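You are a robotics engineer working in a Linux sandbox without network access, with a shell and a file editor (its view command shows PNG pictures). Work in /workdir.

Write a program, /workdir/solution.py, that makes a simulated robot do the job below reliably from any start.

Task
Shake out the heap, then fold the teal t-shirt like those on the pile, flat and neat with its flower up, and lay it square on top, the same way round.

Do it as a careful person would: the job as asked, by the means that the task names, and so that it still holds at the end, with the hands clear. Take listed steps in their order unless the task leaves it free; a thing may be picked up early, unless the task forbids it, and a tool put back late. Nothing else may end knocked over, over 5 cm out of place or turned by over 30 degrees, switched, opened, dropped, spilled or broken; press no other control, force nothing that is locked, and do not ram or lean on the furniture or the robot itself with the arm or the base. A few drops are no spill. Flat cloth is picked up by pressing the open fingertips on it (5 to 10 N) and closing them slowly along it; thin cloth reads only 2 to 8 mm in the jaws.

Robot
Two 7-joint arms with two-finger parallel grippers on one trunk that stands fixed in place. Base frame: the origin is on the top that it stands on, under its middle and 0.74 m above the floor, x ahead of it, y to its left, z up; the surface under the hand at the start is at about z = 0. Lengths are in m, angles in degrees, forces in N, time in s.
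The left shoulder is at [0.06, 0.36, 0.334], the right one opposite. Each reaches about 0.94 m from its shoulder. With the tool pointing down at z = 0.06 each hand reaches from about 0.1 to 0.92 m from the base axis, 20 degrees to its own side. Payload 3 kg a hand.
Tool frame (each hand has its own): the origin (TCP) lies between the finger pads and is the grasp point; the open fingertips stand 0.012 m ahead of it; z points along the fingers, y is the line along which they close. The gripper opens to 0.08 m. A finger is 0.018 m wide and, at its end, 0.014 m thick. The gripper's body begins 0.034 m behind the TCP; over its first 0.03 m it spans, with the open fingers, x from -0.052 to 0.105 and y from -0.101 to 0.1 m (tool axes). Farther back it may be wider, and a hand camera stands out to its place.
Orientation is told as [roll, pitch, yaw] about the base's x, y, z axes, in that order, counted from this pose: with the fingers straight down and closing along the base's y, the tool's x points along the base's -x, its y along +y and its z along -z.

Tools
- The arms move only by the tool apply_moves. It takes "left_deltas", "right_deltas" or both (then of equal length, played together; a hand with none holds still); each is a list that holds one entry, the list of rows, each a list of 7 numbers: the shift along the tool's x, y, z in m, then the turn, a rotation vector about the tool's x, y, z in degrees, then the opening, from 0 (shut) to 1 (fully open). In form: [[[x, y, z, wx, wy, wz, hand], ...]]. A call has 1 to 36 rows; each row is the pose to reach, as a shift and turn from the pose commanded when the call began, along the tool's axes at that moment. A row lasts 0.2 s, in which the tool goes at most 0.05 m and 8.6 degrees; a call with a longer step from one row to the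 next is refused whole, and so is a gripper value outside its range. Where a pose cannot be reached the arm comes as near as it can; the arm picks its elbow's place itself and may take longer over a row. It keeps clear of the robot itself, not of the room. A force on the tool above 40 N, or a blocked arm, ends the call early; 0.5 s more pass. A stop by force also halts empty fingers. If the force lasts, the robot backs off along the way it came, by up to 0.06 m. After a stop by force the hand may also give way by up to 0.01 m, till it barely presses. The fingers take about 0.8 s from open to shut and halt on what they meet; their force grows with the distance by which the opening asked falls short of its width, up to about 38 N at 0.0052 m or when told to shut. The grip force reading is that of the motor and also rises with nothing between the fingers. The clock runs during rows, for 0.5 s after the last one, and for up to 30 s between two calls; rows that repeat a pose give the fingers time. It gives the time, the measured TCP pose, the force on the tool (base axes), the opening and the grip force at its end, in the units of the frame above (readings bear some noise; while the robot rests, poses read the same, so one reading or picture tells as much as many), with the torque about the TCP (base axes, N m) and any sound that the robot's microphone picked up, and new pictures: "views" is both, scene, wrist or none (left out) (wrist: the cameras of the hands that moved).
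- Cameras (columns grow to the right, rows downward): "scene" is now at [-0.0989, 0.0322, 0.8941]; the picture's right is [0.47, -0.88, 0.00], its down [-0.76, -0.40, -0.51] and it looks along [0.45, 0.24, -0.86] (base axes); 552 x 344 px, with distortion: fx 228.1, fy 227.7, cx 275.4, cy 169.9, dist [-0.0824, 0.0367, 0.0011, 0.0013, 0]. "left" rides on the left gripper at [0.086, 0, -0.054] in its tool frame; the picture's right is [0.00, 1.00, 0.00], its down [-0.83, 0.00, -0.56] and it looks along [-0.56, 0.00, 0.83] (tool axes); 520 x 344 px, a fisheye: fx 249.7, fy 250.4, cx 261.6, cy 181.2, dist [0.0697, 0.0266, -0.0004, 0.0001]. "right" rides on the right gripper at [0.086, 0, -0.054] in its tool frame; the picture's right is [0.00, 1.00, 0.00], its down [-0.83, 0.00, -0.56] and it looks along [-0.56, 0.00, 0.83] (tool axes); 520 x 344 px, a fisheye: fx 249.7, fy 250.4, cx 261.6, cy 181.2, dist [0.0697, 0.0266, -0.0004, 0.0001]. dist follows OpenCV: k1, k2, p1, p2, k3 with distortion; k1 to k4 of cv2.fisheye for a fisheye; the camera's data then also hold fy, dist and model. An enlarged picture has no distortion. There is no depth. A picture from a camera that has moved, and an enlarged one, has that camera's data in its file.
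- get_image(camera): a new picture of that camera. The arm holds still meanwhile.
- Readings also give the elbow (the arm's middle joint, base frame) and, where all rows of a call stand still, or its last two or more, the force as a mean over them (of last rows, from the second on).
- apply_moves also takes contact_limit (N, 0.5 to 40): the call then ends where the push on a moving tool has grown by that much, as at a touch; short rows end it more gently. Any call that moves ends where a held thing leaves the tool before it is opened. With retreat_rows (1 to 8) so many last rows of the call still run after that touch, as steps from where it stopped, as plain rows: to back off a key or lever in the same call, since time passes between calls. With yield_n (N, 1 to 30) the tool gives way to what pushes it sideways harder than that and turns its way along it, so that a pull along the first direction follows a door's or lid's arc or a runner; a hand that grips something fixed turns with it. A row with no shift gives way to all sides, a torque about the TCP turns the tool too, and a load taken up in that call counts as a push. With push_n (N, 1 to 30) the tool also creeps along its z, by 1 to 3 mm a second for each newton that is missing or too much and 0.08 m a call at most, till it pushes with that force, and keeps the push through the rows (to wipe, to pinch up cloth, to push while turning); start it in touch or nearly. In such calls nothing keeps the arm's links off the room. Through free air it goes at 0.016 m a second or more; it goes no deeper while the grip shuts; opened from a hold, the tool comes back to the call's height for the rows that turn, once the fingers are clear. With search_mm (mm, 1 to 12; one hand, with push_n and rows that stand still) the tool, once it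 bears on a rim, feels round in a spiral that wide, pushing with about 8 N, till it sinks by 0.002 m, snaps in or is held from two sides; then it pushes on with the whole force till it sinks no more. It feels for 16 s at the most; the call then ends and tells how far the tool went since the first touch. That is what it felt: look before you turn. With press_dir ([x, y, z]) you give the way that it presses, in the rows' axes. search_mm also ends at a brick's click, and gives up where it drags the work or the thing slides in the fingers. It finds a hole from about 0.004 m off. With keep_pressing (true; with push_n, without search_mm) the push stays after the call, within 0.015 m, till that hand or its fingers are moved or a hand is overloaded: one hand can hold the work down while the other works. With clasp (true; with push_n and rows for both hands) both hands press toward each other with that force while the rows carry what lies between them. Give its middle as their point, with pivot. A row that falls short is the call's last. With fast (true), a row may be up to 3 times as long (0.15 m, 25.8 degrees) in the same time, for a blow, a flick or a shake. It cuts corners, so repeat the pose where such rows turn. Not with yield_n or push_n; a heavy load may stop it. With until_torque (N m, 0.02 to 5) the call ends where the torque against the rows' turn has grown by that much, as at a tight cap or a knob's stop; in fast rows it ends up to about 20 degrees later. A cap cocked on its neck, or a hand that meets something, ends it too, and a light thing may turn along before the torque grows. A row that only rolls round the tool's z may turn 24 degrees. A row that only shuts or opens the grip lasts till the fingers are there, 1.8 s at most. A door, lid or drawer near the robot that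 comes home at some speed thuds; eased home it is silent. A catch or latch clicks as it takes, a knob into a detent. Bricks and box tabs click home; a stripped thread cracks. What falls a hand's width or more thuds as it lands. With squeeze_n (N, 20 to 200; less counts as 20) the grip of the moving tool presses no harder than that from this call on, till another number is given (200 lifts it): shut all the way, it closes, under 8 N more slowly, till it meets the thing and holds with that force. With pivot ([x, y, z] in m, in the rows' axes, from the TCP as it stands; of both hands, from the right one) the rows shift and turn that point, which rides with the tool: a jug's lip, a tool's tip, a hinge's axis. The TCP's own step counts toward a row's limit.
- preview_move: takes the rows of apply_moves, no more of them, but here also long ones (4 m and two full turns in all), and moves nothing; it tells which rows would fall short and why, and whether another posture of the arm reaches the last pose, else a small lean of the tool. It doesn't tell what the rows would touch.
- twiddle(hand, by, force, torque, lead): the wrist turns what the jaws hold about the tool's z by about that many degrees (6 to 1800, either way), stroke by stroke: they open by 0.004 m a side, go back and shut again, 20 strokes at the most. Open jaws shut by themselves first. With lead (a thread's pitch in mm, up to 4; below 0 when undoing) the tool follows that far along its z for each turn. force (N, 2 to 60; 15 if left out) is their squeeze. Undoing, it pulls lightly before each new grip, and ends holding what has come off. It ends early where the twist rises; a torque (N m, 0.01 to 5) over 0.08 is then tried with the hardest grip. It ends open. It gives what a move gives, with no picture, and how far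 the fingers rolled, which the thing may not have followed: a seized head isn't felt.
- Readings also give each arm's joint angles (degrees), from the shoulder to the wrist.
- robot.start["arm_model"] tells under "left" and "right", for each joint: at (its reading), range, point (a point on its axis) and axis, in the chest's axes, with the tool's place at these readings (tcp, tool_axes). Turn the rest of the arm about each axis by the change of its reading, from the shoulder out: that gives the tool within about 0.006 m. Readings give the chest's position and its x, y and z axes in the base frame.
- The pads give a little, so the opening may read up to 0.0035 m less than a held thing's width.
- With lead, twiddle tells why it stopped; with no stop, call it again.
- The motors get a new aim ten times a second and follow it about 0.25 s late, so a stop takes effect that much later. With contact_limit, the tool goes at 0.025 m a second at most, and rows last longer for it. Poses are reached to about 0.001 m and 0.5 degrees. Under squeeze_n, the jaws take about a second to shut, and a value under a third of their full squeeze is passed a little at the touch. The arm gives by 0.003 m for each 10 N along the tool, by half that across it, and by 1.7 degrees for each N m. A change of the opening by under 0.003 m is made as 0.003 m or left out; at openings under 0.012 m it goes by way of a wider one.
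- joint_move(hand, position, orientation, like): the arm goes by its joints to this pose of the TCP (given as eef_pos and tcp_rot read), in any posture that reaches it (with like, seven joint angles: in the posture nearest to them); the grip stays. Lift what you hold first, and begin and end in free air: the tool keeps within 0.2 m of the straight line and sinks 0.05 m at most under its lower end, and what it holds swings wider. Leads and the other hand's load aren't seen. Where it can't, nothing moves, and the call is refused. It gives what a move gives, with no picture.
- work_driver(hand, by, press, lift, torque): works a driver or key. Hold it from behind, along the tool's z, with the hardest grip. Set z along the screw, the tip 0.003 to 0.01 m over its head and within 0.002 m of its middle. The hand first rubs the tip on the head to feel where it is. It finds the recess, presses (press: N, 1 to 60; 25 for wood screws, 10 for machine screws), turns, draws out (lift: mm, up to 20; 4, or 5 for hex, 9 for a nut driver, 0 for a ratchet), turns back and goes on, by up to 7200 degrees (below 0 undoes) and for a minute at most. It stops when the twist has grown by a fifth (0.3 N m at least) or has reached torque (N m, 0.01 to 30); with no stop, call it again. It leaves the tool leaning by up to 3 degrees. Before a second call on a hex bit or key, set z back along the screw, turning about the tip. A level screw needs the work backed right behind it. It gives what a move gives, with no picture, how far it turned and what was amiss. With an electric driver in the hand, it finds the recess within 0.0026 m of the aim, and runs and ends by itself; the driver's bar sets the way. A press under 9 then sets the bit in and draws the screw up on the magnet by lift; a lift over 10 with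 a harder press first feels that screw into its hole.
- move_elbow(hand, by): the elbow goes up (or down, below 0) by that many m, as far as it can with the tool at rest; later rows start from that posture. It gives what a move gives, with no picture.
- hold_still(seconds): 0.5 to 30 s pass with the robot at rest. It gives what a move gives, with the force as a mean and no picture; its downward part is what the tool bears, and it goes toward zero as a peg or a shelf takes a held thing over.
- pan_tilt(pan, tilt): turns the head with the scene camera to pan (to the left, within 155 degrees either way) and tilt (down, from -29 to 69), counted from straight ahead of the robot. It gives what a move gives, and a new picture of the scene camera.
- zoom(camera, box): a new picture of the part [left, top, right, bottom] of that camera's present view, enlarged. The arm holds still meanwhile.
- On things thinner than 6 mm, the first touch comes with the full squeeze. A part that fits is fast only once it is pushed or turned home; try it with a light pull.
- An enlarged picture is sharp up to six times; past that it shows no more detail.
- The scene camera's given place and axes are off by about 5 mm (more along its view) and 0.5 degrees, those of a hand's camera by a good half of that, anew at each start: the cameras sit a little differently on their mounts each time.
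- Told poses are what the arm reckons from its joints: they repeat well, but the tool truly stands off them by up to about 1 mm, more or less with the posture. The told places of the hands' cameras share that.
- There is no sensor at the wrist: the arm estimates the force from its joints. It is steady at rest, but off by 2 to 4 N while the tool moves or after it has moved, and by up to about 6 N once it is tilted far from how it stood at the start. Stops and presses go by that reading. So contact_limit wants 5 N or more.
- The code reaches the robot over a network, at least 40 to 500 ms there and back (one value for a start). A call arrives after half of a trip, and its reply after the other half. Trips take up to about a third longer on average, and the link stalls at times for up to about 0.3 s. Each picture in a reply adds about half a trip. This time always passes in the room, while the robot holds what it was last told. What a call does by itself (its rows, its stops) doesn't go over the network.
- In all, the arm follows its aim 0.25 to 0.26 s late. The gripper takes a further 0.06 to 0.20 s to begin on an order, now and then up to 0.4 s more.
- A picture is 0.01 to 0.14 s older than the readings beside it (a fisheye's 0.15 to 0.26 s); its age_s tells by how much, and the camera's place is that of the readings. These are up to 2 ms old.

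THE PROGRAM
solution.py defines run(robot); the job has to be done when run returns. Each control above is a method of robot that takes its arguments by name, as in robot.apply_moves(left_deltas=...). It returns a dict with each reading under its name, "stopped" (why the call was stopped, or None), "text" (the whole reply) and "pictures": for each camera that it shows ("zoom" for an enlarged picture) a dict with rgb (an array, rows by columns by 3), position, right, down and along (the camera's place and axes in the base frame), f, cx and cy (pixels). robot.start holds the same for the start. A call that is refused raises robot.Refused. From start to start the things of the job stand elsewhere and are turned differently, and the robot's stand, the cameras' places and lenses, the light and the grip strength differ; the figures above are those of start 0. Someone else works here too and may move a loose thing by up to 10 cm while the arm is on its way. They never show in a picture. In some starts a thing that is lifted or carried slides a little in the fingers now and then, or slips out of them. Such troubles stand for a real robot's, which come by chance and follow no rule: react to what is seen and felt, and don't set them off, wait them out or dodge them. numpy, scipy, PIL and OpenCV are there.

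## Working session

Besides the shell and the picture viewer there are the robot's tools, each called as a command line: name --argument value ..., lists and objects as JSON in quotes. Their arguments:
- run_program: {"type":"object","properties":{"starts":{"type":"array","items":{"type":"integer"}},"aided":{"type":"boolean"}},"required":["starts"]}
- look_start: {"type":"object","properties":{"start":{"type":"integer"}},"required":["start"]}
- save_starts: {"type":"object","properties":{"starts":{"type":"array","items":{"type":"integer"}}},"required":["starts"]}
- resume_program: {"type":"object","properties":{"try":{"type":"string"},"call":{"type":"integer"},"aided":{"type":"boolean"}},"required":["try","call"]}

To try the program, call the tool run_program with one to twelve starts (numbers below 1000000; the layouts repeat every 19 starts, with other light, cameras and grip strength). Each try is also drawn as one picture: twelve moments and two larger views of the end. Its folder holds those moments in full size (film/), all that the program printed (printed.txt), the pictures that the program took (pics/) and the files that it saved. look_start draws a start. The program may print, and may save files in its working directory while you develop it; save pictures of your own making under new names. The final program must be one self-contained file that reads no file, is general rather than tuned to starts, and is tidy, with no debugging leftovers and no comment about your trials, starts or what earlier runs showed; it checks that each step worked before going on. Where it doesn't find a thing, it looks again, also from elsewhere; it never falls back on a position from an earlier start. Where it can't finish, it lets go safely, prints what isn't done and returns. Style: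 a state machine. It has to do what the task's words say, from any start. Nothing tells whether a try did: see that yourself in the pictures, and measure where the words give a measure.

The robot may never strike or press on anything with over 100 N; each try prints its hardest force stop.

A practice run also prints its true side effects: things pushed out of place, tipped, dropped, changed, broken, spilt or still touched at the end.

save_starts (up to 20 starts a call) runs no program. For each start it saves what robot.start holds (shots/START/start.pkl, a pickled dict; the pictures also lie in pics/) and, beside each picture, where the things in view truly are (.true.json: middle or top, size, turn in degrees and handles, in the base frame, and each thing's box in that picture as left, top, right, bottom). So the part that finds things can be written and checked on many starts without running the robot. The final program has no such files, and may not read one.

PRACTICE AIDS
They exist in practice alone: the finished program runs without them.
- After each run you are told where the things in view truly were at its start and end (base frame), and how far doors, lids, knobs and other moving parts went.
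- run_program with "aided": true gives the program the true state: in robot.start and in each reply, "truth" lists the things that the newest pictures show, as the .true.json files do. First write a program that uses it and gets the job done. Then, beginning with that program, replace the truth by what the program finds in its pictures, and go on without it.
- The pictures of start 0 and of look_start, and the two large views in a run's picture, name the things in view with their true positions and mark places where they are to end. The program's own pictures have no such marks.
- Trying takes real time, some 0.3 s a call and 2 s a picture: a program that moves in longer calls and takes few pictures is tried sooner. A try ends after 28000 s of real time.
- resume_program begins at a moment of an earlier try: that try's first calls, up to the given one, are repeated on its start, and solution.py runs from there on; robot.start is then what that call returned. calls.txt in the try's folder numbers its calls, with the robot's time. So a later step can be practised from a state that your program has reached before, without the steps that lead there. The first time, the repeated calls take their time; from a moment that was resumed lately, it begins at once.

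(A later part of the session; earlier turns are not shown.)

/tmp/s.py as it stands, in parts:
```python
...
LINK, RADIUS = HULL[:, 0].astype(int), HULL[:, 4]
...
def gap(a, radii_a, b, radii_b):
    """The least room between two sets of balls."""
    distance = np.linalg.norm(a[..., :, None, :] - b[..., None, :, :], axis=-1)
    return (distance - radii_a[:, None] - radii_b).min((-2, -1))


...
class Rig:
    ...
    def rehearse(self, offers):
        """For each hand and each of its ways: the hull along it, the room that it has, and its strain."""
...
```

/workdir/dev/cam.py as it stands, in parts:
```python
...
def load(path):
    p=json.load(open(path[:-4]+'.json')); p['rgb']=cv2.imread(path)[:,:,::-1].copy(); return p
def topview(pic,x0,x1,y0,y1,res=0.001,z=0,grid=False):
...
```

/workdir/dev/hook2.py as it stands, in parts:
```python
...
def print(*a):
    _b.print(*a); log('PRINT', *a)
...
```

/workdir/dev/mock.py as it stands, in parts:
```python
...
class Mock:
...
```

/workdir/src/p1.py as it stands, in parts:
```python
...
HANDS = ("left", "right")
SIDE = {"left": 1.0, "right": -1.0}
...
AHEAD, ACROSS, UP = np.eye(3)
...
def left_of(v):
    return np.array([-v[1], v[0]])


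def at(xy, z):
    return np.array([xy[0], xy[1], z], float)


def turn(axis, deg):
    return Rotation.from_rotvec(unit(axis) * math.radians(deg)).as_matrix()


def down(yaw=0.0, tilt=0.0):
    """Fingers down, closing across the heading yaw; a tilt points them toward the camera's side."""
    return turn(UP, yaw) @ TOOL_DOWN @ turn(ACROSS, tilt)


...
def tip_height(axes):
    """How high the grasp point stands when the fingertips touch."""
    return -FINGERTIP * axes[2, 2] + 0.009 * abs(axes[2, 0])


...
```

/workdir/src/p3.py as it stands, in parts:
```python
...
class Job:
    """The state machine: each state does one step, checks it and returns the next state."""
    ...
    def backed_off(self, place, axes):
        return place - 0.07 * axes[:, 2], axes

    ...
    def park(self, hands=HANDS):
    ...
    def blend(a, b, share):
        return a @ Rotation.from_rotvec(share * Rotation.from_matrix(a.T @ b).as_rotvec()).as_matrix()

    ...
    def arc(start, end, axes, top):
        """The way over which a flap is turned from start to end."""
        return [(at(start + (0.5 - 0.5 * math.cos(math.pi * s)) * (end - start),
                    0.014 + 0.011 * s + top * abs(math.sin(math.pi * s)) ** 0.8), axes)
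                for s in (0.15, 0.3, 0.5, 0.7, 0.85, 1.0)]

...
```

View /workdir/pics/m.png

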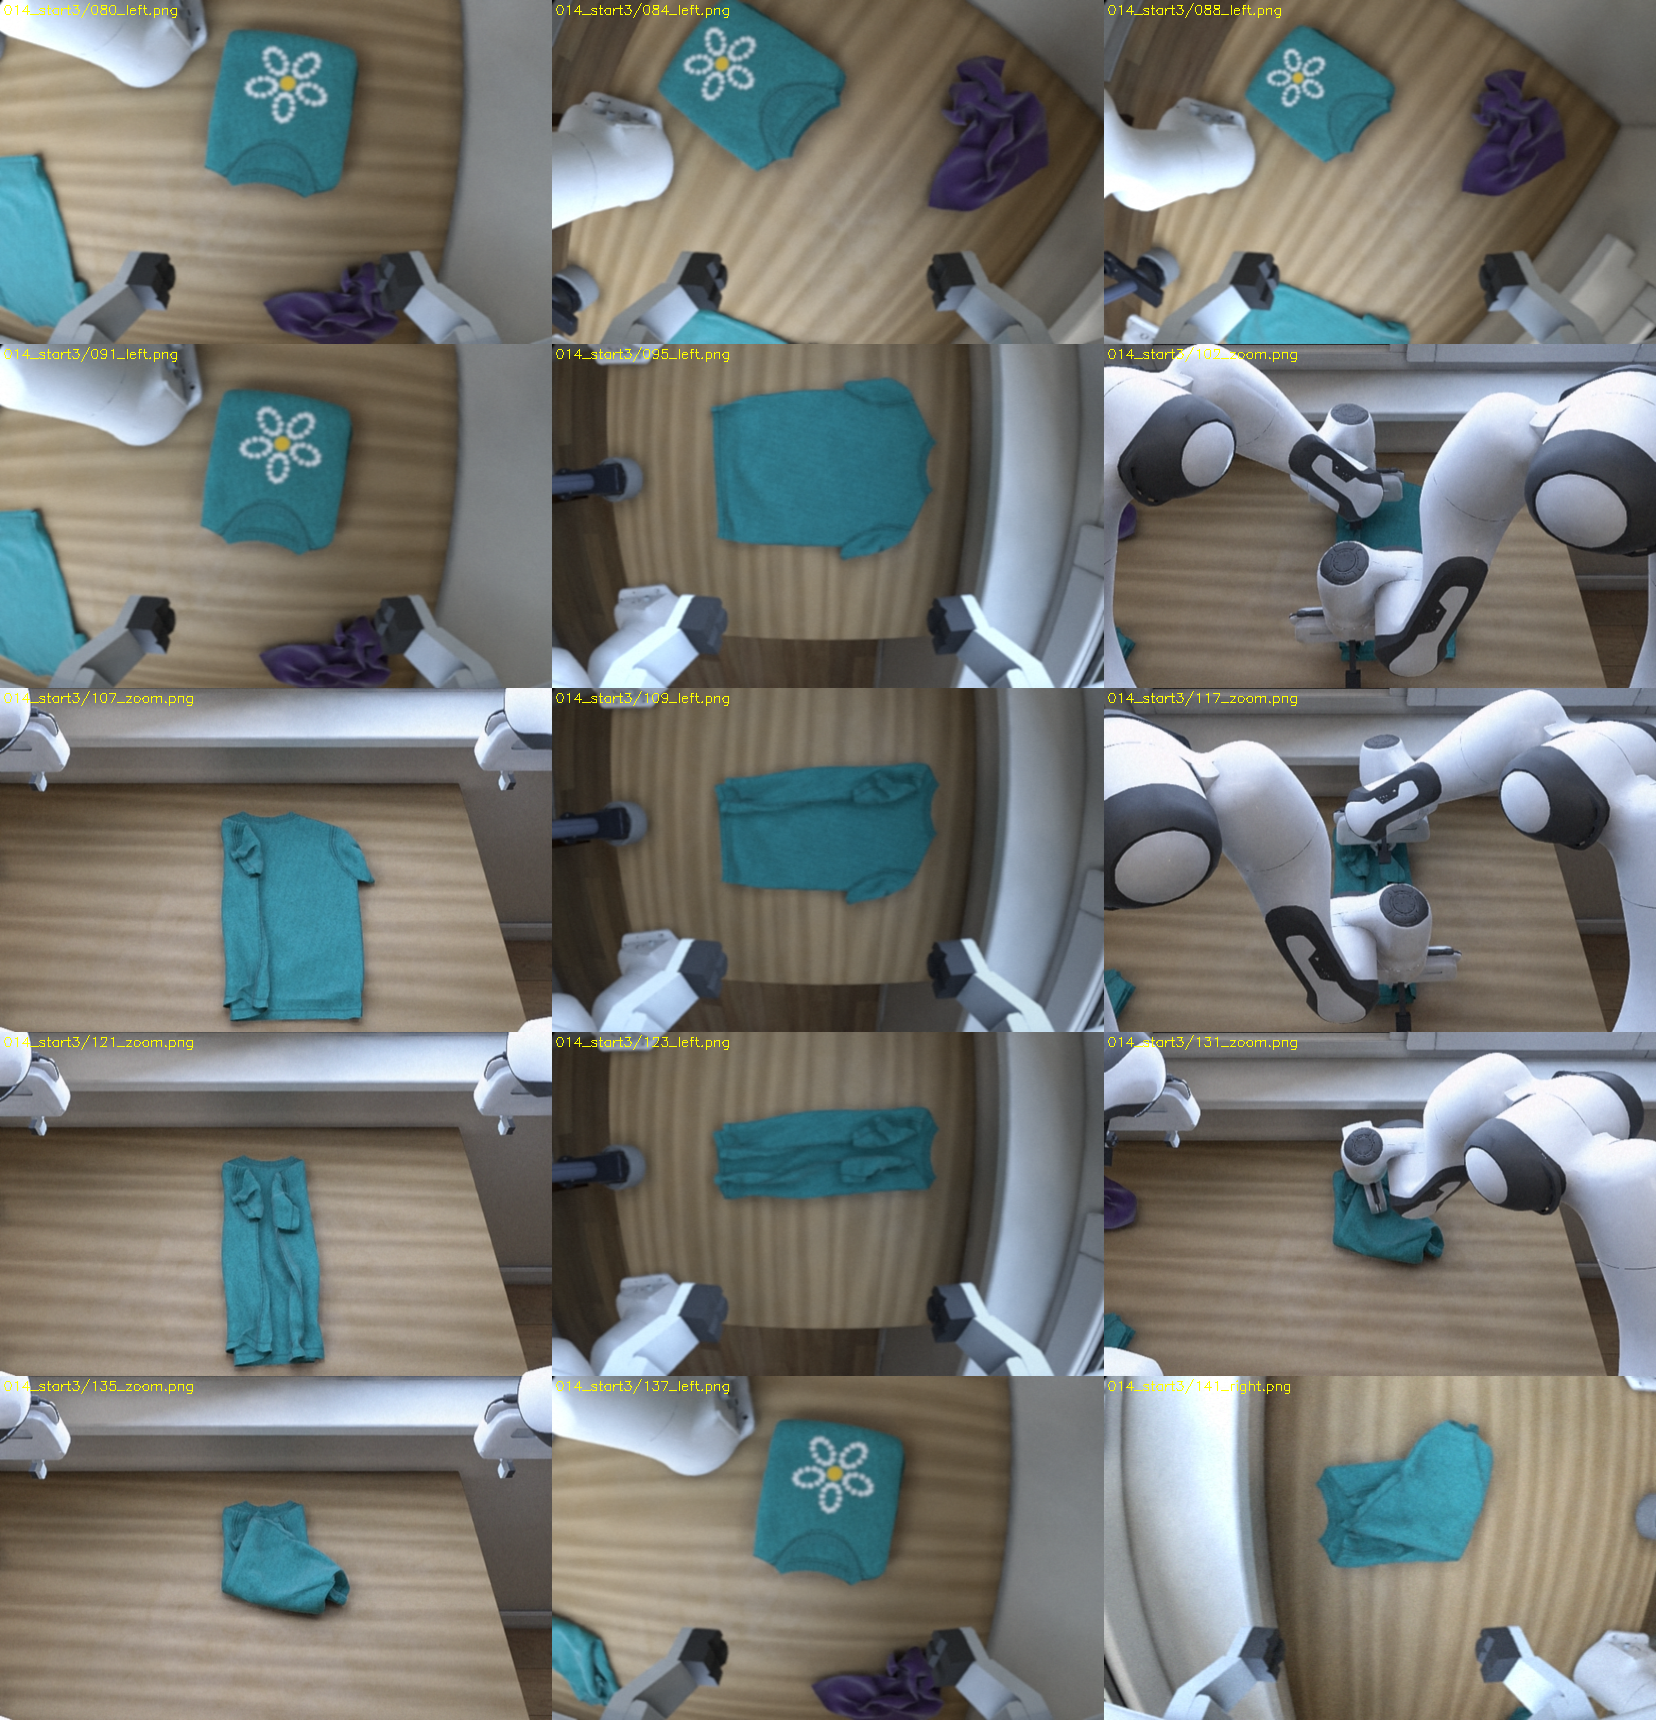

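```bash
cd /workdir; cat > dev/tv.py <<'EOF'
import sys; sys.path.insert(0,'dev')
from cam import *
a=[float(x) for x in sys.argv[1].split(',')]; z=a[4] if len(a)>4 else 0.01
ims=[]
for f in sys.argv[2:]:
    im=topview(load(f),*a[:4],0.0008,z,True)[:,:,::-1].astype(np.float32)
    im=np.clip(255*(im/255)**0.8*1.1,0,255).astype(np.uint8).copy()
    cv2.putText(im,f.replace('runs/','').replace('pics/',''),(3,im.shape[0]-6),0,.45,(0,255,255),1); ims.append(im)
n=max(1,min(len(ims),1700//ims[0].shape[1]))
while len(ims)%n: ims.append(ims[0]*0)
cv2.imwrite('pics/m.png',np.vstack([np.hstack(ims[i:i+n]) for i in range(0,len(ims),n)]))
EOF
python3 dev/tv.py 0.19,0.69,-0.21,0.21 runs/014_start3/pics/{095_left,109_left,123_left,107_zoom,121_zoom,135_zoom}.png
```

```text
(no output)
```

View /workdir/pics/m.png

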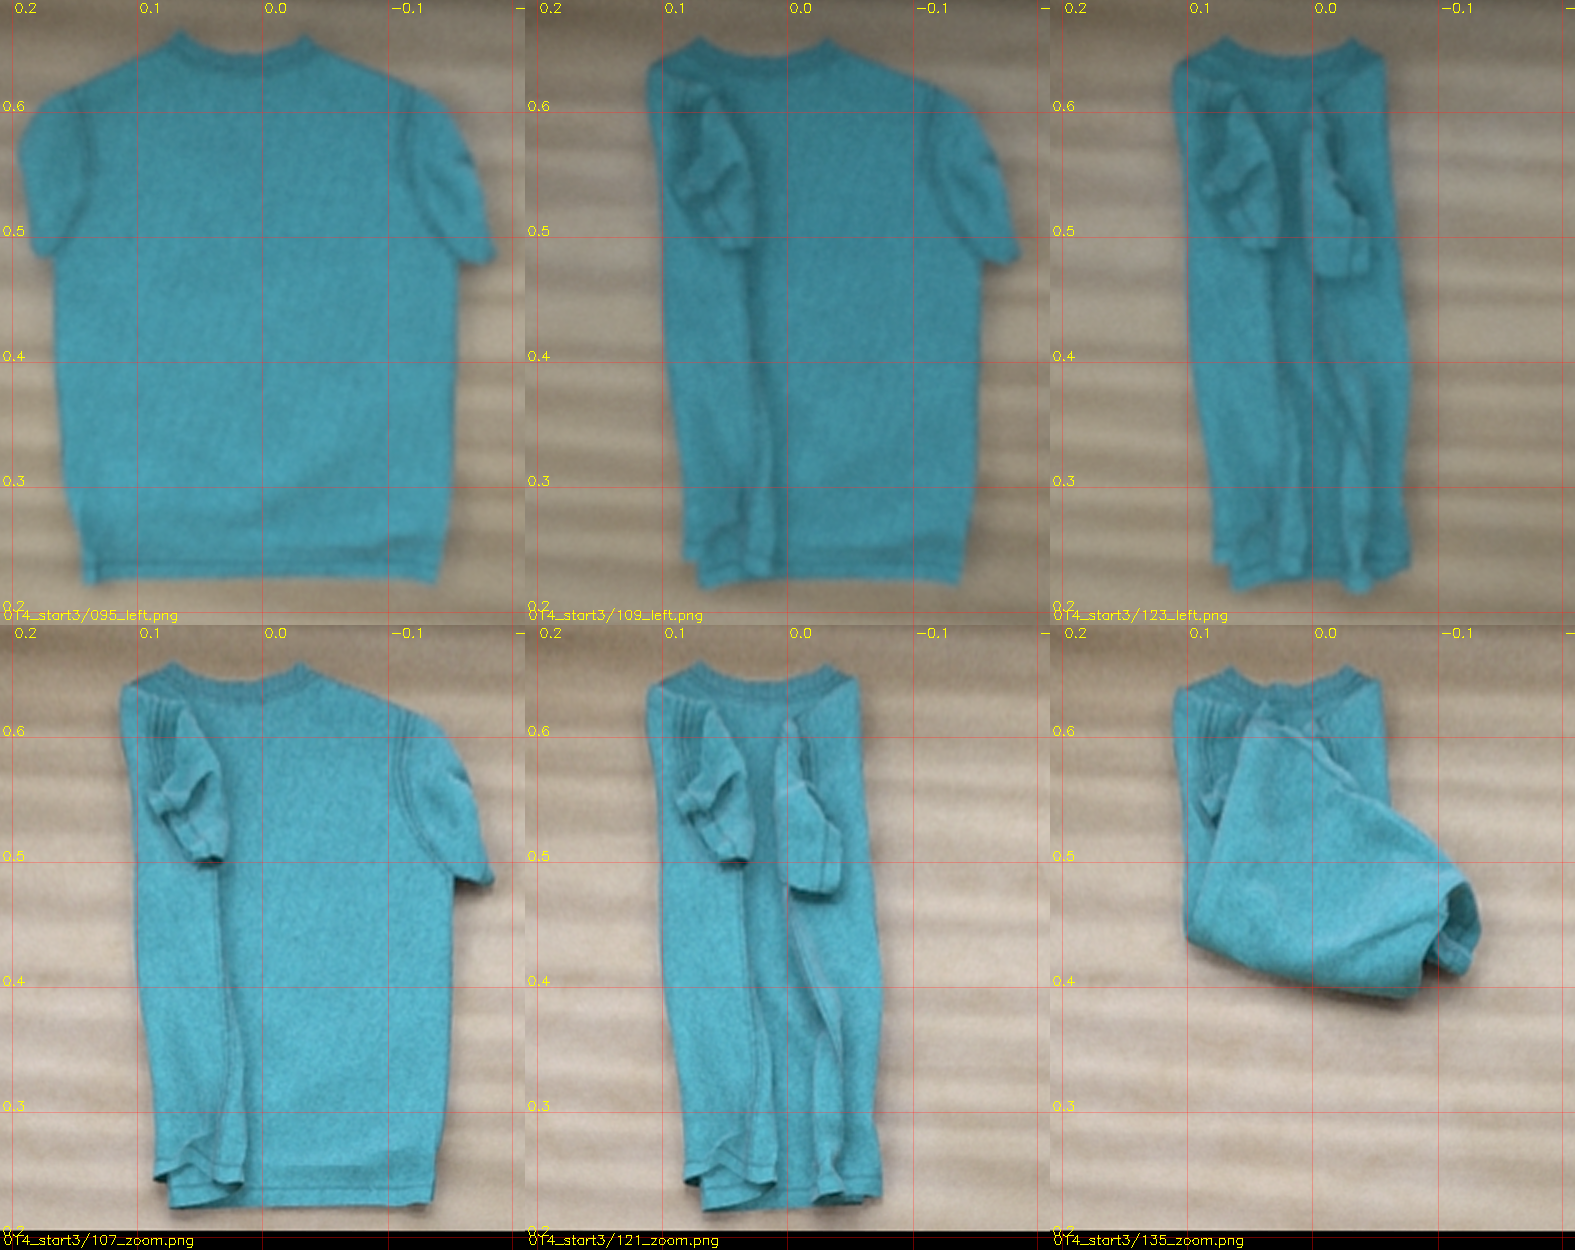

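```bash
cd /workdir; cat > /tmp/t.py <<'EOF'
import sys; sys.argv=['x']
src=open('dev/mock.py').read().split("if __name__")[0]; exec(src)
def test(n,x0,sgn,yc,half=0.06):
    m=Mock(n,'F'); job=Job(m); job.middle=yc; rig=job.rig; job.park(); job.room.far,job.room.left=m.far,m.left; job.room.pile=m.pile; job.room.pile_top=0.042
    along=np.array([sgn,0.]); offers={}
    for h in HANDS:
        spot=np.array([x0+sgn*0.015,yc+SIDE[h]*half]); end=spot+along*0.385
        offers[h]=[]
        for (c,yaw),tilt,roll,back,out in itertools.product([(abs(s),-90*SIDE[h]+s) for s in (0,20,-20,40,-40)]+[(abs(s),90*SIDE[h]+s) for s in (0,20,-20,40,-40)],(0,10,20,30,40,-10,-20),(0,10,20),(0,15,30),(0,15)):
            axes=down(yaw,tilt); axes=turn(at(left_of(-along),0),roll)@axes
            place=at(spot,tip_height(axes))
            last=turn(ACROSS,-back*sgn)@turn(AHEAD,-out*SIDE[h])@down(yaw,tilt)
            way=job.arc(spot,end,axes,0.135); way=[(p,job.blend(axes,last,min(1,(k+1)/5))) for k,(p,_) in enumerate(way)]
            offers[h].append((c+.3*abs(tilt)+.3*back+.3*out+abs(roll-10),[job.backed_off(place,axes),(place,axes)]+way,(yaw,tilt,roll,back,out)))
    res=rig.rehearse({h:[o[1] for o in offers[h]] for h in HANDS})
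    ok={h:np.where(res[h][1]>=0)[0] for h in HANDS}
    best=(-1,)
    idx={tuple(o[2]):i for i,o in enumerate(offers['right'])}
    rng=np.random.default_rng(0)
    pairs=[(i,idx[(-offers['left'][i][2][0],)+offers['left'][i][2][1:]]) for i in ok['left']]
    pairs=[p for p in pairs if p[1] in ok['right']]
    if len(ok['left']) and len(ok['right']): pairs+=list(zip(rng.choice(ok['left'],1500),rng.choice(ok['right'],1500)))
    out=sorted(((gap(res['left'][0][i],RADIUS,res['right'][0][j],RADIUS),i,j) for i,j in pairs),key=lambda t:-t[0].min())
    print(n,x0,sgn,yc,[len(v) for v in ok.values()])
    for g,i,j in out[:3]: print('    %.3f at %d/%d'%(g.min(),g.argmin(),len(g)),offers['left'][i][2],offers['right'][j][2])
test(3,0.2,1,0); test(3,0.62,-1,0); test(4,0.13,1,0); test(4,0.56,-1,0); test(6,0.23,1,-0.15); test(6,0.64,-1,-0.15)
EOF
time python3 /tmp/t.py
```

```text
3 0.2 1 0 [370, 380]
    0.043 at 10/23 (-110.0, -10, 0, 30, 0) (90.0, 0, 0, 30, 15)
    0.036 at 10/23 (70.0, 40, 0, 30, 0) (130.0, -10, 0, 30, 0)
    0.032 at 10/23 (50.0, 40, 10, 30, 15) (90.0, 0, 10, 15, 15)
3 0.62 -1 0 [73, 75]
    0.043 at 10/23 (-50.0, -20, 0, 30, 15) (-110.0, 40, 0, 30, 0)
    0.043 at 10/23 (-50.0, -20, 0, 30, 15) (-110.0, 40, 0, 30, 0)
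    0.043 at 10/23 (-50.0, -20, 0, 15, 0) (-110.0, 40, 0, 0, 15)
4 0.13 1 0 [14, 14]
    -0.052 at 9/24 (-50.0, 10, 0, 30, 0) (130.0, 20, 0, 30, 15)
    -0.052 at 9/24 (-50.0, 10, 0, 30, 0) (130.0, 20, 0, 30, 15)
    -0.052 at 9/24 (-50.0, 10, 0, 30, 0) (130.0, 20, 0, 30, 0)
4 0.56 -1 0 [0, 0]
6 0.23 1 -0.15 [120, 0]
6 0.64 -1 -0.15 [23, 6]
    -0.045 at 12/25 (130.0, 40, 0, 15, 15) (130.0, 30, 0, 30, 0)
    -0.045 at 12/25 (130.0, 40, 0, 15, 15) (130.0, 30, 0, 15, 0)
    -0.045 at 12/25 (130.0, 40, 0, 30, 15) (130.0, 30, 0, 30, 0)
real	0m27.528s
user	0m25.644s
sys	0m1.769s
```

```bash
cd /workdir; ls; ls dev runs; wc -l src/*.py; cat src/p1.py
```

```text
dev
log.txt
pics
runs
shots
solution.py
src
start0
tools_summ.py
dev:
balls.py
base.py
build.py
cam.py
core.py
e1.py
e2.py
e3.py
e4.py
e5.py
e6.py
e7.py
e8.py
e9.py
hook.py
hook2.py
kin.py
last.sh
mock.py
mont.py
r1.py
t_arm.py
t_mask.py
t_table.py
tv.py
x.py

runs:
002_start1
003_start6
004_start6
005_start0
005_start10
005_start3
005_start6
006_start0
006_start10
006_start11
006_start12
006_start17
006_start2
006_start3
006_start4
006_start5
006_start6
006_start7
006_start8
007_start3
008_start3
009_start3
010_start3
011_start3
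012_start12
012_start2
014_start3
  377 src/p1.py
  279 src/p2.py
  652 src/p3.py
 1308 total
"""Shakes out a heaped t-shirt, folds it like those on the pile and lays it on top of them.

The heap is lifted and passed from hand to hand by its lowest tip until it hangs by two corners.
It is then spread by those, by its sleeves and by its hem, so that it lies flat and face down.
Both sides are folded in, the hem is folded up to the collar, and the packet is carried by its
fold and laid on the pile with the flower up. Lengths are in m, angles in degrees.
"""

import itertools
import math
from dataclasses import dataclass
from functools import partial

import cv2
import numpy as np
from scipy.spatial.transform import Rotation

HANDS = ("left", "right")
SIDE = {"left": 1.0, "right": -1.0}
OTHER = {"left": "right", "right": "left"}
AHEAD, ACROSS, UP = np.eye(3)
TOOL_DOWN = np.diag([-1.0, 1.0, -1.0])
JAW = 0.08
FINGERTIP = 0.012
HAND_CAMERA = np.array([0.086, 0.0, -0.054])


class Trouble(Exception):
    """A step did not work out."""


# ---------------------------------------------------------------- geometry

def unit(v):
    v = np.asarray(v, float)
    return v / (np.linalg.norm(v) + 1e-12)


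def heading(deg):
    return np.array([math.cos(math.radians(deg)), math.sin(math.radians(deg))])


def angle_of(v):
    return math.degrees(math.atan2(v[1], v[0]))


def wrap(deg):
    return (deg + 180.0) % 360.0 - 180.0


def left_of(v):
    return np.array([-v[1], v[0]])


def at(xy, z):
    return np.array([xy[0], xy[1], z], float)


def turn(axis, deg):
    return Rotation.from_rotvec(unit(axis) * math.radians(deg)).as_matrix()


def down(yaw=0.0, tilt=0.0):
    """Fingers down, closing across the heading yaw; a tilt points them toward the camera's side."""
    return turn(UP, yaw) @ TOOL_DOWN @ turn(ACROSS, tilt)


def leaning(yaw, lean):
    """Fingers down, the wrist leaning over by the level vector lean."""
    return turn(at(left_of(lean), 0.0), np.linalg.norm(lean)) @ down(yaw)


def level(azimuth, rise):
    """Fingers about level and side by side, the camera on top."""
    z = at(heading(azimuth) * math.cos(math.radians(rise)), math.sin(math.radians(rise)))
    y = unit(np.cross(z, UP))
    return np.column_stack([np.cross(y, z), y, z])


def yaw_of(axes):
    return wrap(angle_of(axes[:, 1]) - 90.0)


def tip_height(axes):
    """How high the grasp point stands when the fingertips touch."""
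    return -FINGERTIP * axes[2, 2] + 0.009 * abs(axes[2, 0])


@dataclass
class Frame:
    """A place and a direction on the table, with a length along it and a width across."""

    origin: np.ndarray
    along: np.ndarray
    length: float = 0.0
    width: float = 0.0

    def point(self, u, v=0.0):
        return self.origin + u * self.along + v * left_of(self.along)

    def local(self, points):
        d = np.asarray(points)[..., :2] - self.origin
        return d @ self.along, d @ left_of(self.along)

    def corners(self, margin=0.0):
        half = self.width / 2 + margin
        ends = -margin, self.length + margin
        return np.array([self.point(ends[i], s * half) for i, s in ((0, 1), (0, -1), (1, -1), (1, 1))])

    def outside(self, points):
        """How far the points lie outside the rectangle."""
        u, v = self.local(points)
        return np.hypot(np.maximum(np.abs(u - self.length / 2) - self.length / 2, 0),
                        np.maximum(np.abs(v) - self.width / 2, 0))


# ---------------------------------------------------------------- cameras

def project(pic, points):
    d = np.asarray(points, float) - pic["position"]
    x, y, z = d @ pic["right"], d @ pic["down"], d @ pic["along"]
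    k = pic.get("dist")
    if pic.get("model") == "fisheye":
        r = np.hypot(x, y) + 1e-12
        a = np.arctan2(r, z)
        a2 = np.minimum(a * a, 3.0)
        s = a * (1 + a2 * (k[0] + a2 * (k[1] + a2 * (k[2] + a2 * k[3])))) / r
        u, v = x * s, y * s
    else:
        z = np.maximum(z, 1e-3)
        u, v = x / z, y / z
        if k is not None:
            r2 = np.minimum(u * u + v * v, 2.5)
            s = 1 + r2 * (k[0] + r2 * (k[1] + r2 * k[4]))
            u, v = (u * s + 2 * k[2] * u * v + k[3] * (r2 + 2 * u * u),
                    v * s + k[2] * (r2 + 2 * v * v) + 2 * k[3] * u * v)
    return np.stack([pic["f"] * u + pic["cx"], pic.get("fy", pic["f"]) * v + pic["cy"]], -1)


def rays(pic, pixels):
    pixels = np.asarray(pixels, float).reshape(-1, 1, 2)
    lens = np.array([[pic["f"], 0, pic["cx"]], [0, pic.get("fy", pic["f"]), pic["cy"]], [0, 0, 1.0]])
    k = None if pic.get("dist") is None else np.asarray(pic["dist"], float)
    undo = cv2.fisheye.undistortPoints if pic.get("model") == "fisheye" else cv2.undistortPoints
    n = undo(pixels, lens, k).reshape(-1, 2)
    d = n[:, :1] * pic["right"] + n[:, 1:] * pic["down"] + pic["along"]
    return d / np.linalg.norm(d, axis=1, keepdims=True)


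def on_plane(pic, pixels, point, normal=UP):
    d = rays(pic, pixels)
    return pic["position"] + d * (((point - pic["position"]) @ normal) / (d @ normal))[:, None]


def crossing(origins, directions):
    """The point nearest to some rays, and by how much the worst of them misses it."""
    across = [np.eye(3) - np.outer(d, d) for d in directions]
    p = np.linalg.solve(sum(across) + 1e-9 * np.eye(3), sum(a @ o for a, o in zip(across, origins)))
    return p, max(np.linalg.norm(a @ (p - o)) for a, o in zip(across, origins))


def sample(image, pixels):
    u, v = np.rint(pixels[..., 0]).astype(int), np.rint(pixels[..., 1]).astype(int)
    inside = (u >= 0) & (v >= 0) & (u < image.shape[1]) & (v < image.shape[0])
    return np.where(inside, image[v.clip(0, image.shape[0] - 1), u.clip(0, image.shape[1] - 1)], 0)


def disc(radius):
    return cv2.getStructuringElement(cv2.MORPH_ELLIPSE, (2 * radius + 1,) * 2)


def teal(rgb):
    r, g, b = cv2.split(cv2.GaussianBlur(rgb.astype(np.float32), (0, 0), 0.8))
    cyan = np.minimum(g, b)
    mask = (r < 0.72 * g - 2) & (r < 0.78 * b - 2) & (b < 1.5 * g) & (g < 1.5 * b)
    mask |= (cyan > 240) & (r < cyan - 30)
    return cv2.morphologyEx(mask.astype(np.uint8), cv2.MORPH_OPEN, np.ones((2, 2), np.uint8))


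def outlines(mask):
    mask = cv2.morphologyEx(mask, cv2.MORPH_CLOSE, disc(2))
    found, _ = cv2.findContours(mask, cv2.RETR_EXTERNAL, cv2.CHAIN_APPROX_NONE)
    return sorted((c[:, 0] for c in found), key=lambda c: -cv2.contourArea(c))


def filled(outline, shape):
    return cv2.fillPoly(np.zeros(shape[:2], np.uint8), [outline], 1)


def printed(pic, outline):
    """The pixels inside an outline that are much redder than the cloth: the flower."""
    inside = cv2.erode(filled(outline, pic["rgb"].shape), disc(3)) > 0
    red, green = (pic["rgb"][..., i].astype(np.float32) for i in (0, 1))
    if not inside.any():
        return np.zeros((0, 2))
    bright = red > max(1.7 * np.median(red[inside]), 0.6 * np.median(green[inside]))
    return np.argwhere(inside & bright & (red > 0.75 * green))[:, ::-1].astype(float)


# ---------------------------------------------------------------- the table and what lies on it

def table_edges(views):
    """The far and the left edge of the top, each None if unseen: the lines where its warm colour ends."""
    xs, ys = np.arange(0.2, 1.2, 0.005), np.arange(-0.35, 1.2, 0.005)
    grid = np.stack(np.meshgrid(xs, ys, [0.0], indexing="ij"), -1)[:, :, 0]
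    middle = np.ix_(xs < 0.55, ys < 0.3)
    drops = np.zeros((2, len(xs), len(ys)))
    for pic in views:
        colour = np.log(cv2.GaussianBlur(pic["rgb"].astype(np.float32), (0, 0), 0.8) + 4)
        pixels = project(pic, grid)
        seen = sample(np.ones(colour.shape[:2]), pixels) > 0
        warmth = sample(colour[..., 0] + colour[..., 1] - 2 * colour[..., 2], pixels)
        if seen[middle].mean() < 0.3:
            continue
        wood = np.median(warmth[middle][seen[middle]])
        for axis in (0, 1):
            before, after = (np.mean([np.roll(warmth, s * k, axis) for k in (1, 2, 3, 4)], 0) for s in (1, -1))
            valid = np.roll(seen, 4, axis) & np.roll(seen, -4, axis) & (before > wood - 0.25)
            drops[axis] = np.maximum(drops[axis], np.clip(before - after - 0.1, 0, 0.2) * valid)

    def strongest(drop, places):
        score = np.convolve(drop, [1, 2, 3, 2, 1], "same") * (places > 0.45) * (places < 1.15)
        return float(places[np.argmax(score)]) if score.max() > 0.18 else None

    far = strongest(drops[0][:, ys < 0.35].mean(1), xs)
    return far, far and strongest(drops[1][xs < far].mean(0), ys)


class Patch:
    """A piece of teal cloth that lies at about the height z, as one picture shows it."""

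    def __init__(self, pic, outline, z):
        self.pic, self.z = pic, z
        self.edge = on_plane(pic, outline, z * UP)[:, :2]
        moments = cv2.moments(self.edge.astype(np.float32))
        self.area = moments["m00"]
        self.centre = np.array([moments["m10"], moments["m01"]]) / max(self.area, 1e-9)
        self.mask = filled(outline, pic["rgb"].shape)
        self.whole = bool((outline > 1).all() and (outline < np.array(self.mask.shape[::-1]) - 2).all())
        self.flower_pixels = printed(pic, outline)
        self.flower_area = self.area * len(self.flower_pixels) / self.mask.sum()

    def flower(self):
        """The middle of the flower, if all of it shows."""
        if self.flower_area < 0.0008:
            return None
        return on_plane(self.pic, self.flower_pixels, self.z * UP)[:, :2].mean(0)

    def covers(self, points):
        points = np.asarray(points)
        return sample(self.mask, project(self.pic, np.insert(points, 2, self.z, axis=-1))) > 0

    def inward(self, point, reach=0.05):
        """The direction from a point of the edge into the cloth."""
        grid = np.mgrid[-1:1.01:0.1, -1:1.01:0.1].reshape(2, -1).T * reach
        grid = grid[np.hypot(*grid.T) <= reach]
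        inside = grid[self.covers(point + grid)]
        return unit(inside.mean(0) if len(inside) else self.centre - point)

    def thickest(self):
        """The point that lies farthest from the edge."""
        depth = cv2.distanceTransform(self.mask, cv2.DIST_L2, 3)
        return on_plane(self.pic, np.unravel_index(np.argmax(depth), depth.shape)[::-1], self.z * UP)[0, :2]

    def box(self, toward):
        """The smallest rectangle round the cloth, along the side nearest to the direction toward."""
        angle = cv2.minAreaRect(self.edge.astype(np.float32))[2]
        along = max((heading(angle + k) for k in (0, 90, 180, 270)), key=lambda d: d @ toward)
        u, v = self.edge @ along, self.edge @ left_of(along)
        return Frame(u.min() * along + (v.min() + v.max()) / 2 * left_of(along), along, np.ptp(u), np.ptp(v))

    def sides(self, frame, u):
        """Where the cloth ends on the right and on the left at u along the frame."""
        us, vs = frame.local(self.edge)
        near = vs[np.abs(us - u) < 0.005]
        return (near.min(), near.max()) if len(near) else (0.0, 0.0)

    def end(self, frame, v):
        """Where the cloth begins along the frame at v across it."""
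        us, vs = frame.local(self.edge)
        near = us[np.abs(vs - v) < 0.005]
        return near.min() if len(near) else np.nan


def patches(pic, z, bounds, skip=None):
    """The pieces of teal cloth within the bounds, the largest first; skip is a rectangle to leave out."""
    mask = teal(pic["rgb"])
    where = np.argwhere(mask)
    if len(where):
        place = on_plane(pic, where[:, ::-1], z * UP)
        wrong = (bounds.outside(place) > 0) | ((place - pic["position"]) @ pic["along"] < 0)
        if skip is not None:
            wrong |= skip.outside(place) < 0.02
        mask[tuple(where[wrong].T)] = 0
    found = [Patch(pic, c, z) for c in outlines(mask)[:5] if cv2.contourArea(c) > 20]
    return sorted((p for p in found if p.area > 0.001), key=lambda p: -p.area)


def as_folded(patch):
    """The frame of a folded shirt from its fold to its collar, if the patch is one with its flower up."""
    flower = patch.flower()
    if flower is None or not patch.whole:
        return None
    box = patch.box(AHEAD[:2])
    box = patch.box(box.point(box.length / 2) - flower)
    square = patch.area > 0.84 * box.length * box.width
    sized = 0.17 < box.length < 0.28 and 0.13 < box.width < 0.24
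    return box if square and sized and abs(box.local(flower)[1]) < 0.025 else None


def as_body(patch, toward, reach):
    """The frame of a shirt from the middle of its hem, if it lies open for so far that way from the hem."""
    frame = Frame(patch.centre, unit(toward))
    steps = np.arange(0.05, reach, 0.01)
    for _ in range(3):
        hem = np.array([patch.end(frame, v) for v in np.arange(-0.1, 0.101, 0.02)])
        if np.isnan(hem).any():
            return None
        frame.origin = frame.point(np.median(hem))
        sides = np.array([patch.sides(frame, u) for u in steps])
        slope, offset = np.polyfit(steps, sides.mean(1), 1)
        frame = Frame(frame.point(0, offset), unit(frame.along + np.clip(slope, -0.3, 0.3) * left_of(frame.along)))
    widths = sides[:, 1] - sides[:, 0]
    frame.width, frame.length = np.median(widths), frame.local(patch.edge)[0].max()
    straight = np.abs(hem - np.polyval(np.polyfit(range(len(hem)), hem, 1), range(len(hem)))).max() < 0.015
    even = 0.25 < widths.min() and widths.max() < 0.36 and np.ptp(widths) < 0.06
    return frame if straight and even and np.ptp(hem) < 0.06 else None


# ---------------------------------------------------------------- hanging cloth

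def hanging_outline(pic, grip):
    """The outline of the teal patch that lies most along the plumb line under the grip."""
    plumb = project(pic, grip - np.linspace(0.03, 0.4, 38)[:, None] * UP)
    best, most = None, 0
    for c in outlines(teal(pic["rgb"]))[:4]:
        if cv2.contourArea(c) > 400:
            score = sample(cv2.dilate(filled(c, pic["rgb"].shape), disc(12)), plumb).sum()
            if score > most:
                best, most = c, score
    return best


def low_tips(pic, outline, grip):
    """Rays to the downward tips of a hanging outline, the lowest first."""
    z = on_plane(pic, outline, grip, unit((grip - pic["position"]) * [1, 1, 0]))[:, 2]
    around = np.min([np.roll(z, k) for k in range(-18, 19)], axis=0)
    tips = [i for i in np.argsort(z) if z[i] <= around[i] and z[i] < z.min() + 0.06]
    return [rays(pic, outline[(np.abs(outline - outline[i]).max(1) < 12) & (z < z[i] + 0.002)].mean(0))[0]
            for i in tips[:4]]


def lowest_tip(scene, a, b, grip):
    """The middle of the cloth just over the lowest tip that hangs from the grip, from two hand views."""
    edges = [hanging_outline(p, grip) for p in (scene, a, b)]
    if any(e is None for e in edges):
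        return None
    masks = [filled(e, p["rgb"].shape) for e, p in zip(edges, (scene, a, b))]
    loose = cv2.dilate(masks[0], disc(10))
    found = []
    for i, ray_a in enumerate(low_tips(a, edges[1], grip)):
        for j, ray_b in enumerate(low_tips(b, edges[2], grip)):
            p, gap = crossing([a["position"], b["position"]], [ray_a, ray_b])
            off = np.linalg.norm((p - grip)[:2])
            unseen = 1 - sample(loose, project(scene, p))
            if gap < 0.012 and off < 0.16:
                found.append((p[2] + 4 * gap + 0.004 * (i + j) + max(0, off - 0.1) + 0.03 * unseen, p))
    if not found:
        return None
    tip = middle = min(found, key=lambda f: f[0])[1]
    grid = np.mgrid[-0.03:0.0301:0.002, -0.03:0.0301:0.002].reshape(2, -1).T
    grid = grid[np.hypot(*grid.T) < 0.03]
    for rise in (0.008, 0.015, 0.022):
        cut = np.column_stack([middle[:2] + grid * (0.4 + 25 * rise), np.full(len(grid), tip[2] + rise)])
        inside = (sample(masks[1], project(a, cut)) > 0) & (sample(masks[2], project(b, cut)) > 0)
        middle = cut[inside].mean(0) if inside.any() else at(middle, tip[2] + rise)
    return middle
```

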